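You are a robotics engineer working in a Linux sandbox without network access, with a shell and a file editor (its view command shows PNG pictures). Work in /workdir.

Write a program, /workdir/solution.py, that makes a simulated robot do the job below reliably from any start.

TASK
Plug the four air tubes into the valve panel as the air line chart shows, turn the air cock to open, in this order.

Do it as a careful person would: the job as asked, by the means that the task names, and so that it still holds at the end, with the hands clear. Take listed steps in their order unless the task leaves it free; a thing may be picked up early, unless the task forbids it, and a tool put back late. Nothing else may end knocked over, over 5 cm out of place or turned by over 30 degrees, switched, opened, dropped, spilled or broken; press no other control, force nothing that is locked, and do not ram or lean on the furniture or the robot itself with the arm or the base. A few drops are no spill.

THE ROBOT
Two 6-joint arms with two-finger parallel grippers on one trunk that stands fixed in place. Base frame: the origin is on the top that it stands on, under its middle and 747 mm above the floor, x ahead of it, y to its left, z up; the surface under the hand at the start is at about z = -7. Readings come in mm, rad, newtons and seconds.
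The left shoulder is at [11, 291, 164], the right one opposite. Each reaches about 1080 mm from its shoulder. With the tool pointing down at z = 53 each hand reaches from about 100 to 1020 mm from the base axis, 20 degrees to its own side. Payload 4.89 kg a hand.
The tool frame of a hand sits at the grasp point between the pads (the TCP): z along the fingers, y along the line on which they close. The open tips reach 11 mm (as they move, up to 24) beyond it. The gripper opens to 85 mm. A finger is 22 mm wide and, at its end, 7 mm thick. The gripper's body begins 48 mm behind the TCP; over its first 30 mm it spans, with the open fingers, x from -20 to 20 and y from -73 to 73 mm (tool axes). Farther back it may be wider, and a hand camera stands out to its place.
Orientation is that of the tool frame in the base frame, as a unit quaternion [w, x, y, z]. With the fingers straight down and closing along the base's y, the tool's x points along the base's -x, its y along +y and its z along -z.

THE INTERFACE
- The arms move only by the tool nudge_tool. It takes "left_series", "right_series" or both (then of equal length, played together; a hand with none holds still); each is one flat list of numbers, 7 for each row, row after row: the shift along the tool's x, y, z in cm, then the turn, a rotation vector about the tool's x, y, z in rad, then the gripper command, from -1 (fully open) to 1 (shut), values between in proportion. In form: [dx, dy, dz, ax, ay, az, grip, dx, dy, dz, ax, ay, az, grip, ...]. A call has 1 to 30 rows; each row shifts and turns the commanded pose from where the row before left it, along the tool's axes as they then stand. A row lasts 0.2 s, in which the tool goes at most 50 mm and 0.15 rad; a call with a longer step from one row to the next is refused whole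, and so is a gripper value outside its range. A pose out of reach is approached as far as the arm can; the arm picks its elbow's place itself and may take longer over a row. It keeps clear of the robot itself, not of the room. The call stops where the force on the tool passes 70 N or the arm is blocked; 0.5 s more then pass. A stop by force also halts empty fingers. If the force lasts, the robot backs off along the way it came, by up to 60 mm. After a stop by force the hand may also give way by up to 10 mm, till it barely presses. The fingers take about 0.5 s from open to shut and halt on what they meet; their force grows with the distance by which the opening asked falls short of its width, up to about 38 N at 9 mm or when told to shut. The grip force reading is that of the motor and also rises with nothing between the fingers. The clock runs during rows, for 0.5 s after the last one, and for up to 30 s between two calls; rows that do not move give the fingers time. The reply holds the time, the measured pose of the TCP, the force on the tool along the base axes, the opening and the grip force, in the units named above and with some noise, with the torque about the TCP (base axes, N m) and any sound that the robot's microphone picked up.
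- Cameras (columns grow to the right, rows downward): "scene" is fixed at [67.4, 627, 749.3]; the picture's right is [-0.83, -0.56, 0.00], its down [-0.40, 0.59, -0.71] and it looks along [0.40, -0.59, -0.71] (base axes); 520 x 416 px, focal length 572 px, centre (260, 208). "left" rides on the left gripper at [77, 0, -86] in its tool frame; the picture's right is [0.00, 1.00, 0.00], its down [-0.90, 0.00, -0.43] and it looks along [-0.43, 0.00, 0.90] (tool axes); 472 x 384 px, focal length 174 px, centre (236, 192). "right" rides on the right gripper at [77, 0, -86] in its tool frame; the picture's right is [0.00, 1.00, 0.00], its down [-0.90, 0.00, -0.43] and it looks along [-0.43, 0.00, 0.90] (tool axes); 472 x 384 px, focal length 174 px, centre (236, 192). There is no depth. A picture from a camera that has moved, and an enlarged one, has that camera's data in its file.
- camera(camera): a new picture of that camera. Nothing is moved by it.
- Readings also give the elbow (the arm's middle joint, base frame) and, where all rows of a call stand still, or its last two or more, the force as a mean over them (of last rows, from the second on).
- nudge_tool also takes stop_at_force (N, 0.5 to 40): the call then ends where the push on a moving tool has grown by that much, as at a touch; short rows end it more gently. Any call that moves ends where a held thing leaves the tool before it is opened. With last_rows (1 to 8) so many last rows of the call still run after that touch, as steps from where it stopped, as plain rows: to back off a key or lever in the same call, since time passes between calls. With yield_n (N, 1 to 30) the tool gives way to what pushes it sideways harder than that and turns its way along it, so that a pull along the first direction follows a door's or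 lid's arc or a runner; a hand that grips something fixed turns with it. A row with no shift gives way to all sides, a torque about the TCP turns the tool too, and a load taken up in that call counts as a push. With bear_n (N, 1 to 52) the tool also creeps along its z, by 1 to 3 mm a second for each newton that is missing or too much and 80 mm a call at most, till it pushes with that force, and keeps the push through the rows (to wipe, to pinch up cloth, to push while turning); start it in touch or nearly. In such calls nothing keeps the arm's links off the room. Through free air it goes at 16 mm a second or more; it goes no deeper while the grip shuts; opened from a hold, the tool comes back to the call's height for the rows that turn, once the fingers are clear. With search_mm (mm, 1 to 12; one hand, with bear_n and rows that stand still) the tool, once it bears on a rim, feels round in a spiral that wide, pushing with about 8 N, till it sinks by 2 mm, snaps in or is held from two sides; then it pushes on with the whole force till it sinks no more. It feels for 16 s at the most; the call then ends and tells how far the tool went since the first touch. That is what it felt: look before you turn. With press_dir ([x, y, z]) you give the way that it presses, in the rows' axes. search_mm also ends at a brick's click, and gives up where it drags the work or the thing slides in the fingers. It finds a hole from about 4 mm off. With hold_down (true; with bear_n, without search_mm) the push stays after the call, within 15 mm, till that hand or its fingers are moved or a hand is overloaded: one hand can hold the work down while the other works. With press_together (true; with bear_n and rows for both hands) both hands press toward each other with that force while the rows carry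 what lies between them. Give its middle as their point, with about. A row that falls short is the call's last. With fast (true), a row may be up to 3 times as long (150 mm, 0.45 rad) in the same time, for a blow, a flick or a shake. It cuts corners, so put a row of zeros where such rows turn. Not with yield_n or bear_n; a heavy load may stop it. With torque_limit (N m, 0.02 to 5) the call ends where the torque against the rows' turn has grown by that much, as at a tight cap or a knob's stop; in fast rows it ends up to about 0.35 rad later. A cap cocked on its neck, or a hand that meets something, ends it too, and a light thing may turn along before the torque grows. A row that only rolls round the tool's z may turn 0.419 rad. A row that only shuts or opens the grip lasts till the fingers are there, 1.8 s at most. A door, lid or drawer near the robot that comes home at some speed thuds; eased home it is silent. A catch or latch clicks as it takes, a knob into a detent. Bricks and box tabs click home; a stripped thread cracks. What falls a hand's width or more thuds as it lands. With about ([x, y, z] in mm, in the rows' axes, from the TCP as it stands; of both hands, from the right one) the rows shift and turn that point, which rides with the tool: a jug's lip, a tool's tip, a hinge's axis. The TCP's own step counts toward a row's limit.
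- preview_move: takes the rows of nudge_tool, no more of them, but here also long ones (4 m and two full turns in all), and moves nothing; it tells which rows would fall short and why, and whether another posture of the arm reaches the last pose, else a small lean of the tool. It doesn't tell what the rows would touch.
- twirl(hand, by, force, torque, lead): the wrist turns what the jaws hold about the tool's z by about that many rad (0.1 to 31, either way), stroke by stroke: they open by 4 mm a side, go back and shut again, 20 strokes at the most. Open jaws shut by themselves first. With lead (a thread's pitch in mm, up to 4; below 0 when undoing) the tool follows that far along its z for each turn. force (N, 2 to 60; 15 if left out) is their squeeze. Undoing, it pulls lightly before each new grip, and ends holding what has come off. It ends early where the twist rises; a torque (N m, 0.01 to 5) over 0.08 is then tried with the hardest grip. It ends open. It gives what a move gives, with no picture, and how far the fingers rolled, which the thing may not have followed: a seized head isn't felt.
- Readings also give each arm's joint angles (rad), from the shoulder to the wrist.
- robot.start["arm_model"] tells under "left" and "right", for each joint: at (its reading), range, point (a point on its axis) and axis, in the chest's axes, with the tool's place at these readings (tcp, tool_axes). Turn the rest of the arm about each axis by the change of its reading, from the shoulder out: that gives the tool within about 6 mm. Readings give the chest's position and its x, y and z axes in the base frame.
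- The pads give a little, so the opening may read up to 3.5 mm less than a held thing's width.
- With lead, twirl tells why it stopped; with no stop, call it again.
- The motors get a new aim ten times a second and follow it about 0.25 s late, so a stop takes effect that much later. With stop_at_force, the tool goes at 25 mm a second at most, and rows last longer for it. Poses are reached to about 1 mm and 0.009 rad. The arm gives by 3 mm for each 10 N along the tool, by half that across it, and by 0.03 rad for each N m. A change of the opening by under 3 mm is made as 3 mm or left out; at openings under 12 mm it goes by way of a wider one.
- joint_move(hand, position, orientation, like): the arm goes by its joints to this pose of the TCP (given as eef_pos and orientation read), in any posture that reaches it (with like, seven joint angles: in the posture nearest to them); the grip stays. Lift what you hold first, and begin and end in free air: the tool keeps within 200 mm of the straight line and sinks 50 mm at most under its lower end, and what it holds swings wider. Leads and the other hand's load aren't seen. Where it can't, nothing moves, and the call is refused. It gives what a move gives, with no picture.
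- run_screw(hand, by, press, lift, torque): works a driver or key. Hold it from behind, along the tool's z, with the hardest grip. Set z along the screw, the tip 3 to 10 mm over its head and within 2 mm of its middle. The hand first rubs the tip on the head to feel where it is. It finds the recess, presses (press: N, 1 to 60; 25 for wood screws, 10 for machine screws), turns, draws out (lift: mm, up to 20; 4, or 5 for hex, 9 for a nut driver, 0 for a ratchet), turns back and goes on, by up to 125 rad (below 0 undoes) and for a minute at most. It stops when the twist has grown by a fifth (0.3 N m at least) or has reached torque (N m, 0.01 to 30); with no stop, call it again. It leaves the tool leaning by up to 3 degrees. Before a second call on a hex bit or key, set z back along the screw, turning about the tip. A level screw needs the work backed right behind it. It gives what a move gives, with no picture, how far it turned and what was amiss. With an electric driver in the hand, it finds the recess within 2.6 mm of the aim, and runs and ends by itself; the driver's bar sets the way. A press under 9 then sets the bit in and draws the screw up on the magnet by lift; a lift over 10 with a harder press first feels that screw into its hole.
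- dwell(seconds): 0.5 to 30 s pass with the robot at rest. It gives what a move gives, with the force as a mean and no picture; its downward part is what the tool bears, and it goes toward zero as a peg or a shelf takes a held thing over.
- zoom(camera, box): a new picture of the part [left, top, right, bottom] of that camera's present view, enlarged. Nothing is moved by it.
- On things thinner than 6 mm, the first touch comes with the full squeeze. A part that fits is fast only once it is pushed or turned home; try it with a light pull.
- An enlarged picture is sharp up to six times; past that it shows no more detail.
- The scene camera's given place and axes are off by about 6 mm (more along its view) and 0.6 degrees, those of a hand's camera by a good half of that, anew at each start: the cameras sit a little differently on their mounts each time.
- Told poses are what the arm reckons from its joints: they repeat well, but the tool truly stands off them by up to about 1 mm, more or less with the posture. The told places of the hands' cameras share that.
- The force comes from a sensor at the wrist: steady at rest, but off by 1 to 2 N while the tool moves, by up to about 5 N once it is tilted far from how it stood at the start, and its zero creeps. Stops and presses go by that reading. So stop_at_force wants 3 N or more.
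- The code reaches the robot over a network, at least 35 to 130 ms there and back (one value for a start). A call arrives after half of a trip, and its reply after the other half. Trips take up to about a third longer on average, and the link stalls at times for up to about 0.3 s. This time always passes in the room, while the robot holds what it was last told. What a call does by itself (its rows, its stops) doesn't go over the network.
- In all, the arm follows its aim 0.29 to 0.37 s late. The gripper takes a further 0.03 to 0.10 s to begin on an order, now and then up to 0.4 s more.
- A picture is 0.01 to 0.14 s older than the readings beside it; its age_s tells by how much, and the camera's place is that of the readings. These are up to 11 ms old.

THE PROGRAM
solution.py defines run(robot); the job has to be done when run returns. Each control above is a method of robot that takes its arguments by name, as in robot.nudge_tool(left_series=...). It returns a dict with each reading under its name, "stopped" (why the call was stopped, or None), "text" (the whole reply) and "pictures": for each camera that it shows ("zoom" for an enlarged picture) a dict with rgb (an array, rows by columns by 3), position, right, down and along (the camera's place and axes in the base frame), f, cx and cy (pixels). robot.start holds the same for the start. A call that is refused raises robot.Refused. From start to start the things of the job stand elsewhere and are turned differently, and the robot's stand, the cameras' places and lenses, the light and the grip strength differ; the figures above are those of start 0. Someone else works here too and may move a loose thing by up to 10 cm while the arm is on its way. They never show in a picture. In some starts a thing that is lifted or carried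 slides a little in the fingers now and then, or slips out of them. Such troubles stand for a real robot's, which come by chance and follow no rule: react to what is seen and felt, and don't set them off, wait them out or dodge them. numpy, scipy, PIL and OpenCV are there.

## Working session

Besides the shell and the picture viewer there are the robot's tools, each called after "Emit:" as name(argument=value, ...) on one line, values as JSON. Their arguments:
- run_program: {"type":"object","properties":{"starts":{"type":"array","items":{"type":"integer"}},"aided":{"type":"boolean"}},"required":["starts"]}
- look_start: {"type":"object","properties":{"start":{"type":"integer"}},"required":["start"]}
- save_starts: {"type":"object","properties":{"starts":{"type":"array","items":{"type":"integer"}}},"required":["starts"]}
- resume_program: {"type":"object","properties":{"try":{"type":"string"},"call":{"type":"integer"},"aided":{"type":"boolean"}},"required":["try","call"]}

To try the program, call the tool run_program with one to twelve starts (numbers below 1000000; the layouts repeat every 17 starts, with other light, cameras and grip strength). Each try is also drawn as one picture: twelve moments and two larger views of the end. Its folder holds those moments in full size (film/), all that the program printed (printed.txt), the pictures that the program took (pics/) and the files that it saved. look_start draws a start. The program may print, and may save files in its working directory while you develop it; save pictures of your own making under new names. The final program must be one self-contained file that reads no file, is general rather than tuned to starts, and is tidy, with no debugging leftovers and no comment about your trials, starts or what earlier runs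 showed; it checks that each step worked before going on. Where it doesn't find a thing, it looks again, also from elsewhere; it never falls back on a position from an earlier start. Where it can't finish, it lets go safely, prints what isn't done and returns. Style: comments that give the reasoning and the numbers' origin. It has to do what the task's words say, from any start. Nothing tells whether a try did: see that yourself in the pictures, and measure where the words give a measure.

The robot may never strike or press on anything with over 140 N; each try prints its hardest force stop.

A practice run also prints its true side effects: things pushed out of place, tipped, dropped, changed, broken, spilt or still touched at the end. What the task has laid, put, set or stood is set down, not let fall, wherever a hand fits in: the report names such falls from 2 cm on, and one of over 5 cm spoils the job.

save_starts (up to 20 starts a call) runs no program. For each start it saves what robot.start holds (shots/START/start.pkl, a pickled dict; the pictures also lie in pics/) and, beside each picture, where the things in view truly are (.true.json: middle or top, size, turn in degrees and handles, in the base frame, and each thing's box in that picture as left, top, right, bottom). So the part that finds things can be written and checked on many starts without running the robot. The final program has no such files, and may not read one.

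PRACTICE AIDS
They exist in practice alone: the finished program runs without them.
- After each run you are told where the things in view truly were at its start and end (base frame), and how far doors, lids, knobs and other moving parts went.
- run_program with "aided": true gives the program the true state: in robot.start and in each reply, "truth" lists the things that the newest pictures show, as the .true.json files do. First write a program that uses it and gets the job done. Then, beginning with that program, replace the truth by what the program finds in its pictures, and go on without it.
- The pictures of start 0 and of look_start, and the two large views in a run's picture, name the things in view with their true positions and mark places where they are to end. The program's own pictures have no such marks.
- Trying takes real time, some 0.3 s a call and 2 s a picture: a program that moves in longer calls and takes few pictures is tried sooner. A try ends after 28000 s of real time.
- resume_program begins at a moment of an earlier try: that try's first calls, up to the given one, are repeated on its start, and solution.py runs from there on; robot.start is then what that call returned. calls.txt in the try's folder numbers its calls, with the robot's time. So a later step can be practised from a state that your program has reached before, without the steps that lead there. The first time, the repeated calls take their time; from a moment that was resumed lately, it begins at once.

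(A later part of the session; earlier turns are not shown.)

View /workdir/v/a.png

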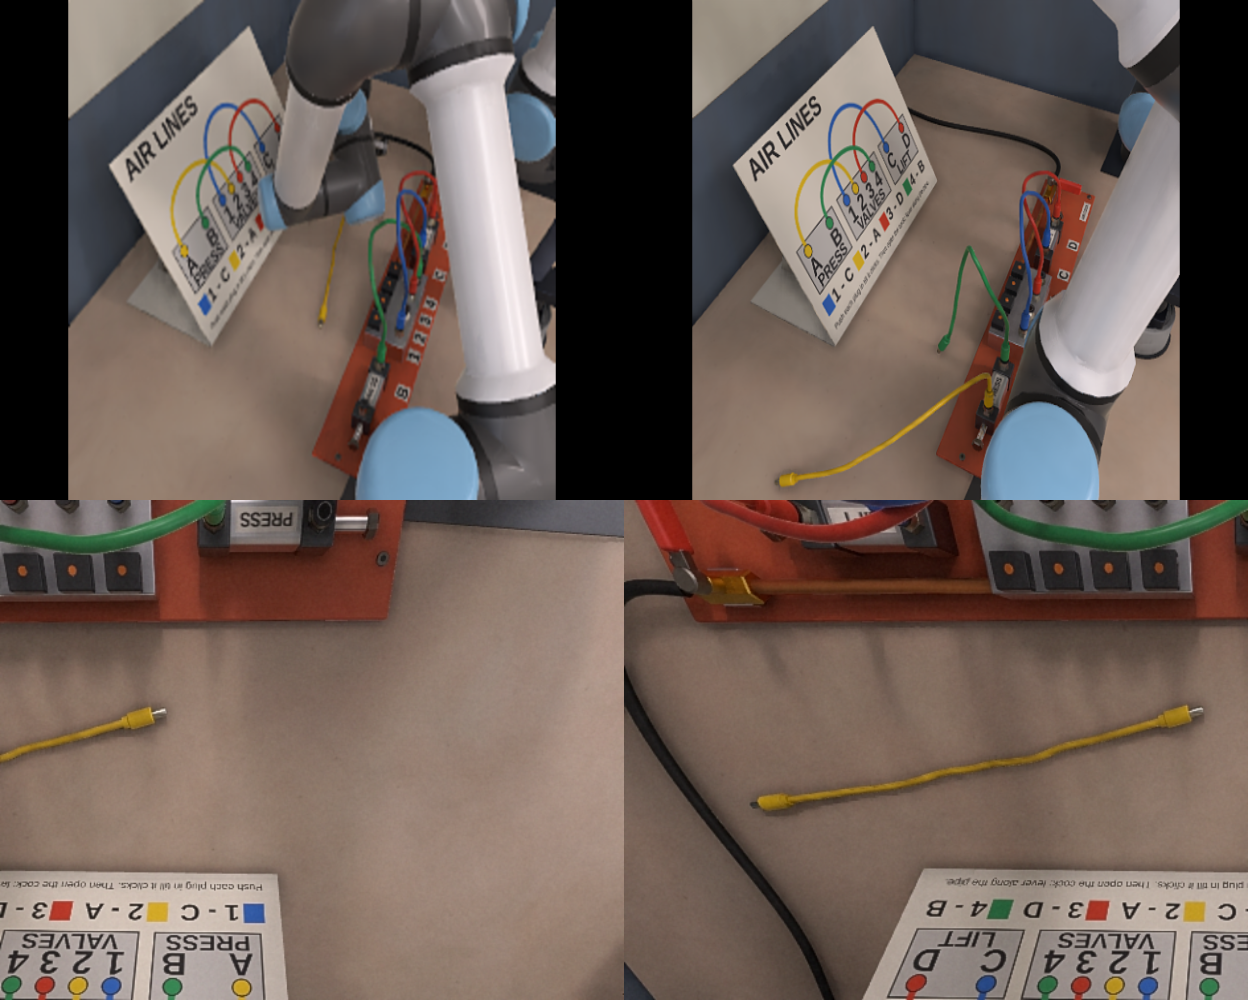

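View /workdir/runs/032_start1010/film.png

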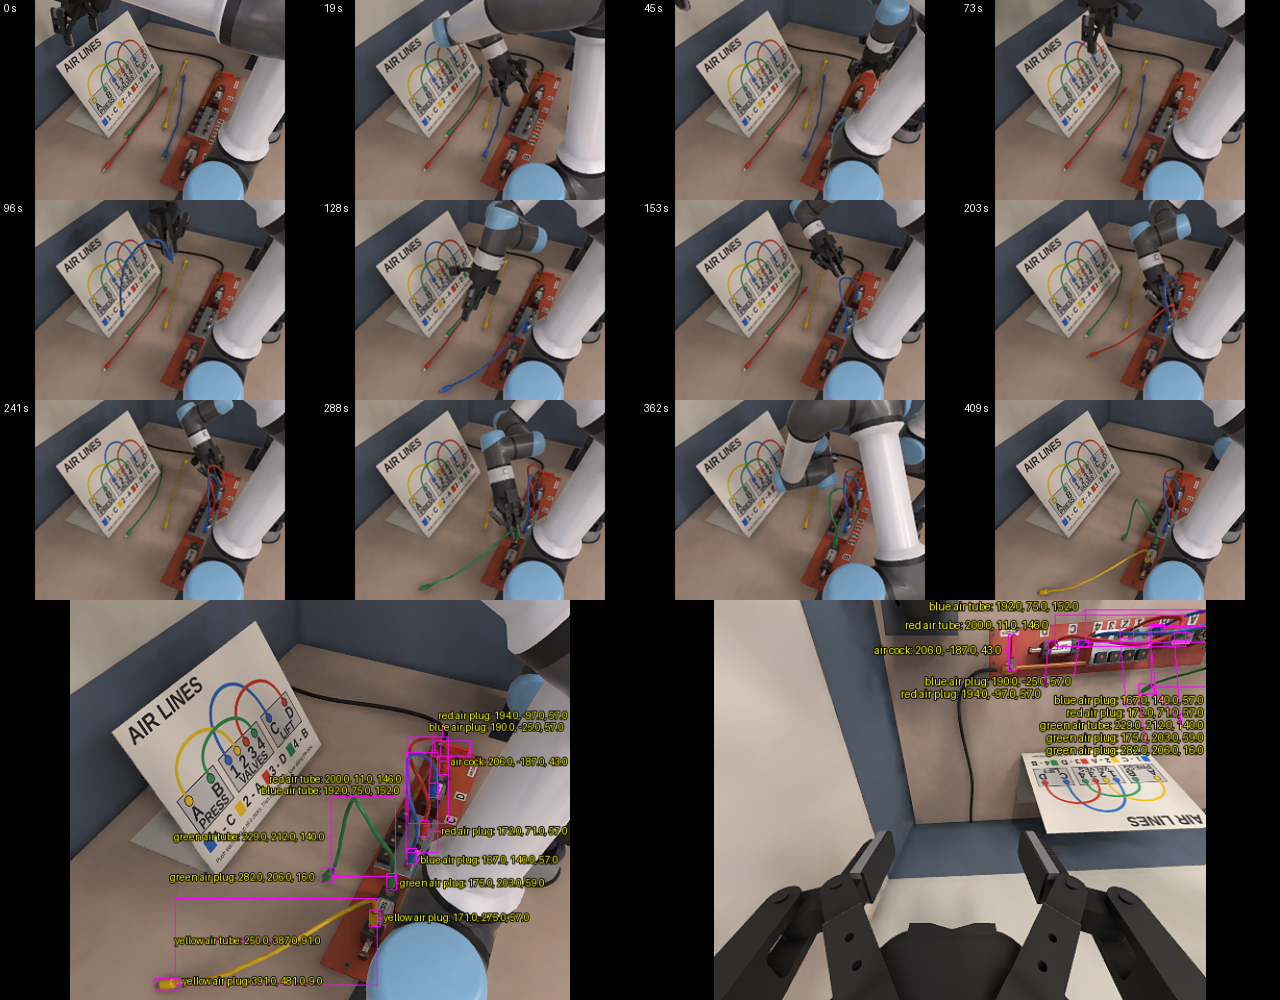

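```bash
cd /workdir && wc -l src/*.py && cat src/p9_job.py
```

```text
     6 src/dev_aid.py
    24 src/dev_log.py
    40 src/dev_note.py
    11 src/dev_resume.py
     9 src/dev_room.py
   182 src/p1_body.py
   399 src/p2_room.py
   119 src/p3_panel.py
    64 src/p4_chart.py
    72 src/p5_plug.py
   208 src/p6_sight.py
    34 src/p7_cock.py
   216 src/p8_plan.py
   610 src/p9_job.py
    11 src/x_free.py
     5 src/x_go.py
    53 src/x_lay.py
    24 src/x_prev.py
    14 src/x_pull.py
    25 src/x_push.py
     8 src/x_unplug.py
  2134 total


# --------------------------------------------------------------------------- the job

STILL = [[0] * 6] * 3
LEVER_HALF = 4.5    # half the thickness of the lever's sleeve
TUBE_GAP = 30.0     # room for a tube that runs aslant between the fingers
PULL_LENGTH = 108.0     # a caught tube's slack, the arms' give, and the way from under the chart's corner
PULL_FORCE = 58.0       # safely short of the 70 at which the robot stops
OPEN_ENOUGH = 88.0      # the lever's angle is read to about a degree


class Job:
    def __init__(self, robot):
        self.robot, self.room, self.readings = robot, Room(), dict(robot.start)
        self.hands = [Hand(name, robot, self.readings, self.room) for name in ("left", "right")]
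        self.hands[0].other, self.hands[1].other = self.hands[::-1]
        self.hand = self.hands[0]   # whose turn it is
        self.wiring = self.planner = None
        self.failures = 0           # of the step at hand, in a row
        self.trail = []             # the poses by which a held plug has left the table
        self.cock_open = False

    def persist(self, step, tries):
        """Do a step; after a setback let go and begin it anew."""
        for self.failures in range(tries):
            try:
                return step()
            except (Setback, self.robot.Refused) as setback:
                note("SETBACK", setback)
                self.let_go()
                if self.failures == tries - 1:
                    raise Setback(setback) from None

    def take_turn(self, hand):
        """Make way for this hand."""
        hand.other.park()
        self.hand = hand
        return hand

    # ---- getting to know the place

    def rise(self):
        """Straight up from wherever the hands start, over all that stands on the table, then out to
        rest, as far as the walls allow.  The right hand looks for them before and after it rises."""
        room = self.room
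        room.walls = find_walls(self.hands[1].snap(), room.table)
        for hand in self.hands:
            hand.reach(Pose(np.array([*hand.pose.p[:2], hand.rest.p[2]]), hand.pose.R), within=10)
        room.walls = room.walls or find_walls(self.hands[1].snap(), room.table)
        self.settle()

    def settle(self):
        for hand in (self.hand, self.hand.other):
            hand.choose_rest()
            hand.park()

    def find_panel(self):
        for hand, eye in ((self.hands[0], (260, 30, 470)), (self.hands[1], (260, -60, 520)),
                          (self.hands[0], (330, 200, 560))):
            self.take_turn(hand)
            eye = np.array(eye, float)
            if hand.go_to_first(hand.eye_pose(eye, eye * [1, 1, 0], yaw, 0) for yaw in (0, 20, -20)):
                self.room.panel = find_plate(hand.snap(), self.room.table)
                if self.room.panel:
                    return
        raise Setback("the valve panel was not found")

    def sight_chart(self, hand):
        """Read the chart and note where it stands: beyond the tubes, facing the panel.  Tells whether it was found."""
        panel = self.room.panel
        target = panel.place((330, 0, 40))
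        for aside in (0, 110, -110):
            eye = panel.place((60, aside, 400))
            if hand.go_to_first(hand.eye_pose(eye, target, panel.yaw + yaw, 5) for yaw in (0, 20, -20)):
                found = read_chart(hand.snap(target, 300), self.room)
                if found:
                    self.room.chart, self.wiring = found
                    return True
        return False

    def find_chart(self):
        if not any(self.sight_chart(self.take_turn(hand)) for hand in (self.hand, self.hand.other)):
            raise Setback("the air line chart was not found")

    def sight_ports(self, hand, names, yaw, lean, reach):
        """Look at these ports between the open fingers, the sight leaning toward the camera's
        side.  Gives (picture, port name, pixel) for each bore that shows within `reach` of its place."""
        panel = self.room.panel
        target = np.mean([panel.ports[name] for name in names], 0)
        poses = []
        for distance, swing, part in itertools.product((190, 220, 300), (0, 20, -20, 40, -40), (1, 0.5)):
            way = panel.yaw + yaw + swing
            sight = np.cos(np.radians(part * lean)) * UP - np.sin(np.radians(part * lean)) * level(way)
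            poses.append(hand.eye_pose(target + distance * sight, target, way, 22))
        if not hand.go_to_first(poses):
            return []
        picture = hand.snap(target, 80)
        rings = [(picture, name, find_ring(picture, panel.ports[name], reach, panel.scale)) for name in names]
        return [ring for ring in rings if ring[2] is not None]

    def measure_ports(self):
        """Place the ports to a fraction of a mm.  A camera sits some mm off its told place, so
        each hand looks from several sides, which tells its mount apart from the ports' places."""
        sightings, good = [], []

        def look(names, yaw, lean):
            sightings.extend(self.sight_ports(self.hand, names, self.hand.side * yaw, lean, 13))
            if sightings:
                self.room.panel, misses = fit_panel(self.room.panel, sightings, self.hands)
                good[:] = [(picture.hand, name) for (picture, name, _), miss in zip(sightings, misses) if miss < 1]
                note("ports", len(sightings), len(good), misses.max().round(2), misses.mean().round(2), self.room.panel.scale.round(3))

        for hand, cylinder in zip(self.hands, ("AB", "CD")):
            self.take_turn(hand)
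            for view in (("1234", 50, 0), ("1234", -20, -18), ("1234", -95, 15), (cylinder, -130, 10), ("1234", -170, 35)):
                look(*view)
            for yaw, names in itertools.product((-60, 10, 80), ("1234", cylinder)):
                if any((hand, name) not in good for name in names):
                    look(names, yaw, 0)
        if len({name for _, name in good}) < len(Panel.PORTS):
            raise Setback("not all ports were seen")
        self.room.table = self.room.panel.origin[2] - Panel.MOUTH_HEIGHT * self.room.panel.scale
        self.settle()

    # ---- finding plugs

    def survey(self):
        """Sights of the table between the panel and the chart from two places; after a setback, from others."""
        hand, panel = self.hand, self.room.panel
        hand.gap = FULL_GAP
        ahead, eyes = [(170, ((110, 110, 400), (220, -110, 380))), (130, ((230, 200, 380), (100, -200, 400))),
                       (60, ((30, 40, 400), (280, -40, 380)))][self.failures % 3]
        # A tube that is plugged into a cylinder has its free end farther to that side.
        off = sum(0.7 * Panel.PORTS[self.planner.anchor(colour)][1] for colour in self.planner.begun()[:1])
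        pictures = []
        for eye in sorted(panel.place(np.add(eyes, (0, off, 0))), key=lambda e: np.linalg.norm(e - hand.pose.p)):
            target = panel.place((170, panel.local(eye)[1], -50))
            if hand.go_to_first(hand.eye_pose(eye + rise * UP, target, panel.yaw + yaw, 4)
                                for rise in (0, 60) for yaw in (0, 20, -20)):
                pictures += [hand.snap(panel.place((ahead, off + aside, -50)), 400 - ahead) for aside in (210, -210)]
        if not pictures:
            self.take_turn(hand.other)
            raise Setback("no hand can get over the tubes")
        if not chart_in_place(self.room.chart, pictures):
            note("NOTE chart not in place")
            self.find_chart()
        return [Sight(picture, self.room) for picture in pictures]

    def look_closely(self, move, first=True):
        """Measure the plug from the side and from between the fingers, ending just over it.
        Gives the move fitted to that, and the plug's crowding."""
        hand, plug, grip = move.hand, move.plug, move.grip
        yaw, panel, out = hand.angles(grip)[0], self.room.panel, plug.way_out(grip.R)
        views = [np.cos(lean) * UP + side * np.sin(lean) * level(yaw + 90)
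                 for lean in np.radians([30, 18]) for side in (1, -1)]
        # The panel should be neither in front of the plug nor behind it.
        views.sort(key=lambda v: -min(9, panel.distance(plug.centre + np.outer(np.arange(-20, 70, 5), v)).min()))
        hand.gap = FULL_GAP
        sights = []
        if hand.go_to_first(hand.eye_pose(plug.centre + distance * view, plug.centre, yaw + swing, 15)
                            for view in views for distance in (260, 320) for swing in (0, 30, -30)):
            sights.append(Sight(hand.snap(plug.centre, 50), self.room))
        hand.gap = PICK_GAP
        hand.travel(shifted(grip, 60 * out), shifted(grip, 25 * out))
        sights.append(Sight(hand.snap(plug.centre, 42), self.room))
        found, fit = fit_plug(plug, sights, any_way=False)
        if fit < 0.9:
            found, fit = max([(found, fit)] + find_plugs(sights, plug.colour), key=lambda f: f[1])
        note("close", round(fit, 2), (found.centre - plug.centre).round(1), crowding(found, sights).round(2), TRUTH(found))
        if fit < 0.78 or sights[-1].filled(found) < (0.3 if first else 0.7):
            raise Setback(f"the {plug.colour} plug is not where it was seen")
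        move = self.planner.again(move, found)
        if move.merit == -np.inf:
            raise Setback(f"no room for the {hand.name} hand at the {plug.colour} plug")
        if first and (found.nose @ plug.nose < np.cos(np.radians(20)) or sights[-1].filled(found) < 0.7):
            return self.look_closely(move, first=False)     # these views did not suit the way it lies
        return move, crowding(found, sights)

    # ---- plugging in

    def pick(self, move, crowded):
        """Shut the fingers on the plug; gives it in the tool's frame."""
        hand, plug, grip = move.hand, move.plug, move.grip
        out = plug.way_out(grip.R)
        over = shifted(grip, 16 * out)
        if hand.off_by(over) > 20:
            hand.reach(shifted(hand.pose, 25 * UP), shifted(grip, 50 * out), step=20)
        hand.reach(over, step=10, twist=4, within=0.8)
        # A plug that lies flat is taken as low as can be: down to the table, then just off it.
        flat = lowest_fingertip(grip) < self.room.floor(plug.centre) + 2
        aside = 11 * level(bearing(plug.nose) + (90 if crowded[0] > crowded[1] else -90))
        for attempt in range(4):
            touch = hand.move(shifted(grip, -5 * flat * out), step=2, stop_at_force=5)["stopped"]
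            note("descent", bool(touch), flat, round((hand.pose.p - grip.p) @ out, 1))
            # To drag a plug aside, its upper half is enough.
            short = (hand.pose.p - grip.p) @ out
            if not touch or short < (7.0 if move.place else 2.2):
                break
            if attempt % 2 == 0 and short < 9 and np.ptp(crowded) > 0.1:
                # A finger stands on a tube beside the plug.  From just over that, it nudges the plug away.
                hand.move(*(shifted(grip, max(short + 1, 5.5) * out + part * aside) for part in (0, 1.25, 1)), step=4)
                grip, plug = shifted(grip, aside), plug._replace(centre=plug.centre + aside)
            else:
                # It stands on something thicker, which opening sweeps aside.
                hand.set_gap(PICK_GAP + 22)
                hand.reach(shifted(grip, 16 * out), step=10)
                hand.set_gap(PICK_GAP)
        else:
            raise Setback(f"the fingers find no room beside the {plug.colour} plug")
        if touch or flat:
            hand.move(shifted(hand.pose, 1.2 * out) if touch else grip)
        self.trail = [hand.pose]
        held = plug.in_tool(hand.pose)
        hand.set_gap(0)
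        return Plug(held.colour, held.centre * [1, 0, 1], unit(held.nose * [1, 0, 1]))    # the jaws centre it

    def check_hold(self):
        if not 11.5 < self.hand.opening < 15.5:
            raise Setback(f"the {self.hand.name} hand holds no plug (opening {self.hand.opening} mm)")

    def lift(self):
        """Raise the held plug.  Arches may lean out over a hand near the panel, so it draws away as it rises."""
        hand, panel = self.hand, self.room.panel
        self.check_hold()
        above = shifted(hand.pose, 50 * UP)
        away = shifted(above, np.clip(170 - panel.local(above.p)[0], 0, 60) * panel.axes[:, 0])
        if self.room.arch_distance(above.p) < 150 and hand.clearance(away, working=True) > 0:
            hand.reach(shifted(hand.pose, 15 * UP), away, step=15)
        else:
            hand.reach(above, step=15)
        self.check_hold()
        self.trail.append(above)

    def hoist(self, held, heights=(350, 290)):
        """Raise a loose tube by the held end till it hangs free, moving over it so as not to drag it."""
        hand = self.hand
        tip, yaw = held.in_room(self.trail[0]).tip * [1, 1, 0], hand.angles(self.trail[0])[0]
        if hand.go_to_first(held.carried(tip + back * level(yaw) + (self.room.table + z) * UP, yaw, 45)
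                            for z in heights for back in (170, 90, 240, 0)):
            self.trail.append(hand.pose)

    def set_down(self, goal):
        """Lower what the hand holds, let go and rise."""
        hand = self.hand
        hand.move(goal, step=5, stop_at_force=5)
        hand.leash, self.trail = None, []
        hand.set_gap(PICK_GAP + 4)
        hand.move(shifted(hand.pose, 60 * UP), step=20)

    def shift(self, move):
        """Move the held plug to its better place: just over the table if that way is free."""
        hand = self.hand
        goal = move.plug.moved(hand.pose, move.place)
        low = hand.between(hand.pose, shifted(goal, 20 * UP), 10)
        if hand.clearance(low, working=True).min() > 0 and self.room.panel.distance(low.p).min() > 10:
            hand.move(shifted(goal, 20 * UP), step=15)
        else:
            self.lift()
            hand.travel(shifted(goal, 50 * UP), step=25)
        self.set_down(goal)

    def push_home(self, held, seat):
        """Feel for the bore and push; tells whether the plug clicked in.  The hand gives
        way about the plug's tip, for about its own TCP the push would cock the plug."""
        hand = self.hand
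        # Push fits take up to 45 N, but much less keeps the plug from sliding in the fingers.
        for attempt, push in enumerate((dict(bear_n=32, search_mm=6), dict(bear_n=50), dict(bear_n=52))):
            if attempt == 2 or seat.p[2] - hand.pose.p[2] > Plug.NIPPLE:
                # It has slid or turned in the fingers.  The bore holds it while they grip anew.
< truncated lines 294-376 >
...hand.pose.R[:, 2]), step=20)

    def connect_end(self):
        """Look the table over and plug in one end of a tube, moving it to a better place first if need be."""
        if self.planner.begun() and self.failures in (3, 6):
            self.unplug(self.planner.anchor(self.planner.begun()[0]))
        for _ in range(3):
            sights = self.survey()
            # A tube is finished before the next is laid over it, and one that is caught comes last.
            colours = [colour for colour in self.planner.begun() or COLOURS if self.planner.free_ports(colour)]
            corners = {colour: not self.planner.begun() and caught_at(colour, sights) for colour in colours}
            if all(corners.values()):
                self.free_tube(*corners.popitem())
                continue
            plugs = [plug for colour in colours if not corners[colour]
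                     for plug, _ in find_plugs(sights, colour)[:len(self.planner.free_ports(colour))]]
            note("seen", [(p.colour[0], *self.room.panel.local(p.centre)[:2].round().astype(int).tolist(), round(p.tilt)) for p in plugs])
            move = self.planner.next_move(plugs, sights)
            if not move:
                raise Setback("no loose plug was found where a hand can take it")
            NEXT(self, move)
            hand = self.take_turn(move.hand)
            self.planner.misses.append(move)    # until it has worked
            move, crowded = self.look_closely(move)
            held = self.pick(move, crowded)
            hand.leash = self.room.panel.ports.get(self.planner.anchor(held.colour))
            if move.port:
                self.plug_in(move, held)
                self.planner.misses.pop()
                return
            self.shift(move)
        raise Setback("the plugs stay where no hand can take them to their ports")

    def check_plugs(self):
        """See that each port still has its plug.  From low on the chart's side they show clear of the
        orange plate.  One that doesn't may be behind a tube: then see whether its port's bore is open."""
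        hand, panel = self.hand, self.room.panel
        hand.gap, self.room.popped = FULL_GAP, False
        unseen, target = dict(self.room.seated), panel.place((0, 0, 12))
        if hand.go_to_first(hand.eye_pose(panel.place((ahead, aside, 190)), target, panel.yaw + yaw, 0)
                            for ahead in (240, 210, 180) for aside in (0, 50, -50) for yaw in (0, 20, -20)):
            picture = hand.snap(target, 200)
            maps = colour_maps(picture)
            body = level_grid(12 * UP, 7, 3, 1.0, np.column_stack([UP, panel.axes[:, 1]]))
            note("check", {port: round(float(picture.sample(maps[colour], panel.ports[port] + body).mean()), 2) for port, colour in unseen.items()})
            unseen = [port for port, colour in unseen.items()
                      if picture.sample(maps[colour], panel.ports[port] + body).mean() < 0.5]
        for port in unseen:
            note("NOTE unseen", port)
            if self.sight_ports(hand, port, 0, -30, 1.5):
                del self.room.seated[port]

    def connect_tubes(self):
        self.planner = Planner(self.room, self.hands, self.wiring)
        for _ in range(3 * len(Panel.PORTS)):
            self.persist(self.connect_end, 9)
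            if self.room.popped or len(self.room.seated) == len(Panel.PORTS):
                self.persist(self.check_plugs, 4)
            if len(self.room.seated) == len(Panel.PORTS):
                return
        raise Setback("the plugs do not stay in")

    # ---- a tube caught under the chart

    def plug_beside_chart(self, hand, colour):
        """The plug that lies behind the chart's front line, on this hand's side."""
        chart = self.room.chart
        corner, back, out = chart.on_face(hand.side / 2, 0), chart.axes[:, 0], chart.outward(hand.side)
        target, sights = corner + 80 * out + 60 * back, []
        hand.gap = FULL_GAP
        for eye in (target - 130 * back - 10 * out, target - 30 * back + 120 * out):
            if hand.go_to_first(hand.eye_pose(eye + z * UP, target, chart.yaw + yaw, 0)
                                for z in (280, 340, 400) for yaw in (0, 30, -30)):
                sights.append(Sight(hand.snap(target, 130), self.room))
        for plug, _ in find_plugs(sights, colour) if sights else []:
            if (plug.centre - corner) @ back > 0 and (plug.centre - corner) @ out > 0:
                note("NOTE beside", self.room.panel.local(plug.centre).round(), TRUTH(plug))
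                return plug
        raise Setback(f"the far end of the {colour} tube was not found beside the chart")

    def blocking(self, side, R):
        """The pose in which shut fingers with these axes stand against the chart's side edge:
        as low as lets a tube pass beneath them, their tips 22 mm past its face."""
        chart = self.room.chart
        half = np.abs(chart.outward(side) @ R[:, :2]) @ (PAD_HALF_WIDTH, PAD_THICKNESS)
        return Pose(chart.on_face(side / 2, 0.125) + (half + 1) * chart.outward(side) - (tip_reach(0) - 22) * R[:, 2], R)

    def freeing_poses(self, hand, plug):
        """Where this hand takes the tube behind its plug, where it begins to
        pull, the axes with which the other hand blocks the chart, and the way to pull."""
        chart, other = self.room.chart, hand.other
        corner = chart.on_face(hand.side / 2, 0)
        # Pulled a little backward, the tube lies under the blocking fingers, and so does not turn the chart.
        way = unit(chart.outward(hand.side) + 0.2 * chart.axes[:, 0])
        at = np.array([*(plug.centre - 30 * plug.nose)[:2], self.room.table + 1 + tip_reach(0)])
        # Turned part of the way already, the hand's knuckles pass the chart's edge.
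        yaw = bearing(plug.nose) + np.clip(wrap(bearing(way) - bearing(plug.nose)), -30, 30)
        grip, options = Pose(at, attitude(yaw + 180)), []
        for slack, lean, aside, spin in itertools.product((16, 8, 0), (38, 45, 30), (20, 30, 40), (0, 180, 90, -90)):
            # High enough to pass over the air hose.
            pull = Pose(corner + (np.hypot(*(at - corner)[:2]) - slack) * way + (tip_reach(0) + 20) * UP,
                        attitude(bearing(way) + 180))
            block = self.blocking(hand.side, attitude(chart.yaw + hand.side * aside, -lean) @ turn(UP, spin))
            hand.station, other.station = pull, block
            spare = min(hand.clearance(stacked([pull, shifted(pull, PULL_LENGTH * way)]), 0, True).min(),
                        other.clearance(shifted(block, 15 * way - 40 * block.R[:, 2]), 0, True))
            hand.station, other.station = hand.rest, other.rest
            options.append((min(spare, 2), pull, block.R))
        spare, pull, R = max(options, key=lambda option: option[0])
        note("NOTE freeing", [i for i, o in enumerate(options) if o[0] >= 2][:5], round(spare), hand.clearance(grip, TUBE_GAP, True).round())
        if spare <= 0 or hand.clearance(shifted(grip, 5 * way), TUBE_GAP, True) <= 0:
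            raise Setback(f"no room to draw the {plug.colour} tube from under the chart")
        return grip, pull, R, way

    def draw(self, way, unloaded):
        """Pull the held tube this way, with at most PULL_FORCE over the unloaded reading."""
        hand, start = self.hand, self.hand.pose
        for _ in range(50):
            force = (unloaded - hand.read("force")) @ way
            note("pull", round((hand.pose.p - start.p) @ way, 1), round(force), hand.other.read("force").round(), hand.opening, tchart())
            if (hand.pose.p - start.p) @ way > PULL_LENGTH and force < 8:
                return
            # The two arms give 0.3 mm a newton, so each step halves what is left to that force.
            step = np.clip(0.15 * (PULL_FORCE - force), -1, min(6, PULL_LENGTH + 2 - (hand.pose.p - start.p) @ way))
            hand.send([[*(step * way @ start.R), 0, 0, 0]] + STILL)
        hand.move(start, step=5)
        raise Setback("a tube stays caught under the chart")

    def free_tube(self, colour, side):
        """The light chart would come along with the tube.  So one hand stands against its edge,
        while the other draws the tube out past that corner, and then lays it on the open table."""
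        hand = self.take_turn(self.hands[side < 0])
        other = hand.other
        grip, pull, R, way = self.freeing_poses(hand, self.plug_beside_chart(hand, colour))
        hand.gap = TUBE_GAP
        hand.travel(shifted(grip, 60 * UP + 20 * way), shifted(grip, 15 * UP))
        unloaded = hand.read("force")
        hand.move(grip, step=2, stop_at_force=5)
        hand.set_gap(0)
        self.trail = [hand.pose]
        if not 2 < hand.opening < 8:
            raise Setback(f"the {hand.name} hand did not get hold of the {colour} tube")
        hand.reach(shifted(grip, 20 * UP), pull, step=15)
        hand.station, retreat = pull, []
        try:
            self.sight_chart(other)     # the tube may have moved it
            other.gap, block = 0, self.blocking(side, R)
            beside, above = (shifted(block, 10 * way - back * R[:, 2]) for back in (0, 75))
            other.travel(above)
            retreat = [beside, above]
            other.reach(beside, block, step=6, within=6)
            self.draw(way, unloaded)
        finally:
            for pose in retreat:
                other.move(pose, step=15)
            other.park()
        hand.station = hand.rest
        place = Pose(np.array([*self.room.panel.place((200, 250 * side, 0))[:2], grip.p[2]]), pull.R)
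        hand.travel(shifted(place, 60 * UP), step=25)
        self.set_down(place)

    # ---- the air cock

    def see_cock(self, hand):
        """The cock's axis and its lever's angle."""
        panel = self.room.panel
        near = panel.place(Panel.COCK)
        hand.gap = FULL_GAP
        for height in (300, 360, 260):
            if hand.go_to_first(hand.eye_pose(near + height * UP, near, panel.yaw + yaw, inward)
                                for yaw in (45, 0, 90, 135, -45, 180, -90, -135) for inward in (12, 0)):
                found = find_cock(hand.snap(near, 85), panel)
                if found:
                    return found
        raise Setback("the air cock was not found")

    def lever_push(self, axis, angle, R, apart=0.0):
        """The pose in which shut fingers with these axes stand this far behind the lever's sleeve."""
        way = self.room.panel.yaw + angle
        onward = level(way - 90)
        # The fingers' four edges, where they pass the sleeve's upper and lower side.
        tips = list(itertools.product((-PAD_HALF_WIDTH, PAD_HALF_WIDTH), (-PAD_THICKNESS, PAD_THICKNESS), [tip_reach(0)])) @ R.T
        height = tips[:, 2].max() + LEVER_HALF
        edges = np.concatenate([tips + np.outer((height + dz - tips[:, 2]) / R[2, 2], R[:, 2])
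                                for dz in (-LEVER_HALF, LEVER_HALF)])
        middle = edges.mean(0)
        return Pose(axis - 47 * level(way) - (((edges - middle) @ onward).max() + LEVER_HALF + apart) * onward - middle, R)

    def best_lever_push(self, axis, angle):
        """The hand, and its attitude, with room all the way round; after a setback, another."""
        leans = sorted(itertools.product((0, 15, -15, 30, -30), repeat=2), key=np.linalg.norm)
        ways = [(hand, attitude(self.room.panel.yaw + yaw, *lean)) for hand in self.hands[::-1]
                for lean in leans for yaw in (0, 90, -90, 180, 45, -45, 135, -135)]
        spare = []
        for hand, R in ways:
            poses = [self.lever_push(axis, a, R, apart) for a in np.linspace(angle, 100, 5) for apart in (10, 0)]
            spare.append(hand.clearance(stacked(poses + [shifted(q, 40 * UP) for q in poses]), 0, True).min())
        order = [i for i in np.argsort(-np.minimum(spare, 15), kind="stable") if spare[i] > 0]
        note("cock", len(order), order[:3], np.round(max(spare)))
        if not order:
            raise Setback("neither hand has room to turn the air cock")
        return ways[order[self.failures % len(order)]]

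    def open_cock(self):
        """Push the lever round with shut fingers: so near the shoulder, a hand has no room to turn with it."""
        hand, _ = self.best_lever_push(self.room.panel.place(Panel.COCK), 0)
        axis, angle = self.see_cock(self.take_turn(hand))
        if angle < OPEN_ENOUGH:
            hand, R = self.best_lever_push(axis, angle)
            behind = self.lever_push(axis, angle, R, 8)
            # An arch may lean over the lever, and fingers that shut there would trap it.  They
            # shut high above, and come from the far side, which at worst pushes it away.
            self.take_turn(hand).set_gap(0)
            hand.travel(shifted(self.lever_push(axis, 100, R), 40 * UP))
            hand.reach(shifted(behind, 40 * UP), step=15)
            hand.reach(behind, step=5, stop_at_force=8)
            # The arm gives under a stiff lever, so it is led on until the force tells of the stop at 90.
            # From a standstill, that force has first to match the lever's own: up to 40.
            late = max(angle, 78)
            gently = dict(step=1.3, stop_at_force=40 if angle > 70 else 16)
            for low, high, options in ((angle, late, {}), (late, 106, gently)):
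                reply = hand.move(*(self.lever_push(axis, a, R) for a in np.arange(low, high + 1, 3)), **options)
                note("NOTE turn", hand.read("force"), (reply["stopped"] or "")[:40], [t["now"] for t in reply.get("truth", []) if t["name"] == "air cock"])
                if reply["stopped"]:
                    break
            back = shifted(hand.pose, -6 * self.room.panel.axes[:, 0])
            hand.reach(back, shifted(back, 40 * UP), step=8)
            angle = self.see_cock(hand)[1]
        note("angle", angle)
        if angle < OPEN_ENOUGH - self.failures:
            raise Setback(f"the air cock stands at {angle:.0f} of 90 degrees")
        self.cock_open = True

    # ---- all of it

    def stand_clear(self):
        for hand in (self.hand, self.hand.other):
            hand.gap = FULL_GAP
            hand.park()

    def undone(self):
        empty = [port for port in Panel.PORTS if port not in self.room.seated]
        return [f"no tube is in port {', '.join(empty)}"] * bool(empty) + ["the air cock is not open"] * (not self.cock_open)


def run(robot):
    job = Job(robot)
    try:
        for step in (job.rise, job.find_panel, job.find_chart, job.measure_ports, job.find_chart):
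            job.persist(step, 2)
        job.connect_tubes()
        job.persist(job.open_cock, 4)   # only now that no port is open to the air
    except Setback as setback:
        print(f"Stopped: {setback}. Not done: {'; '.join(job.undone())}.")
    try:
        job.persist(job.stand_clear, 3)
    except Setback as setback:
        print(f"The hands have not gone back to rest: {setback}.")
```

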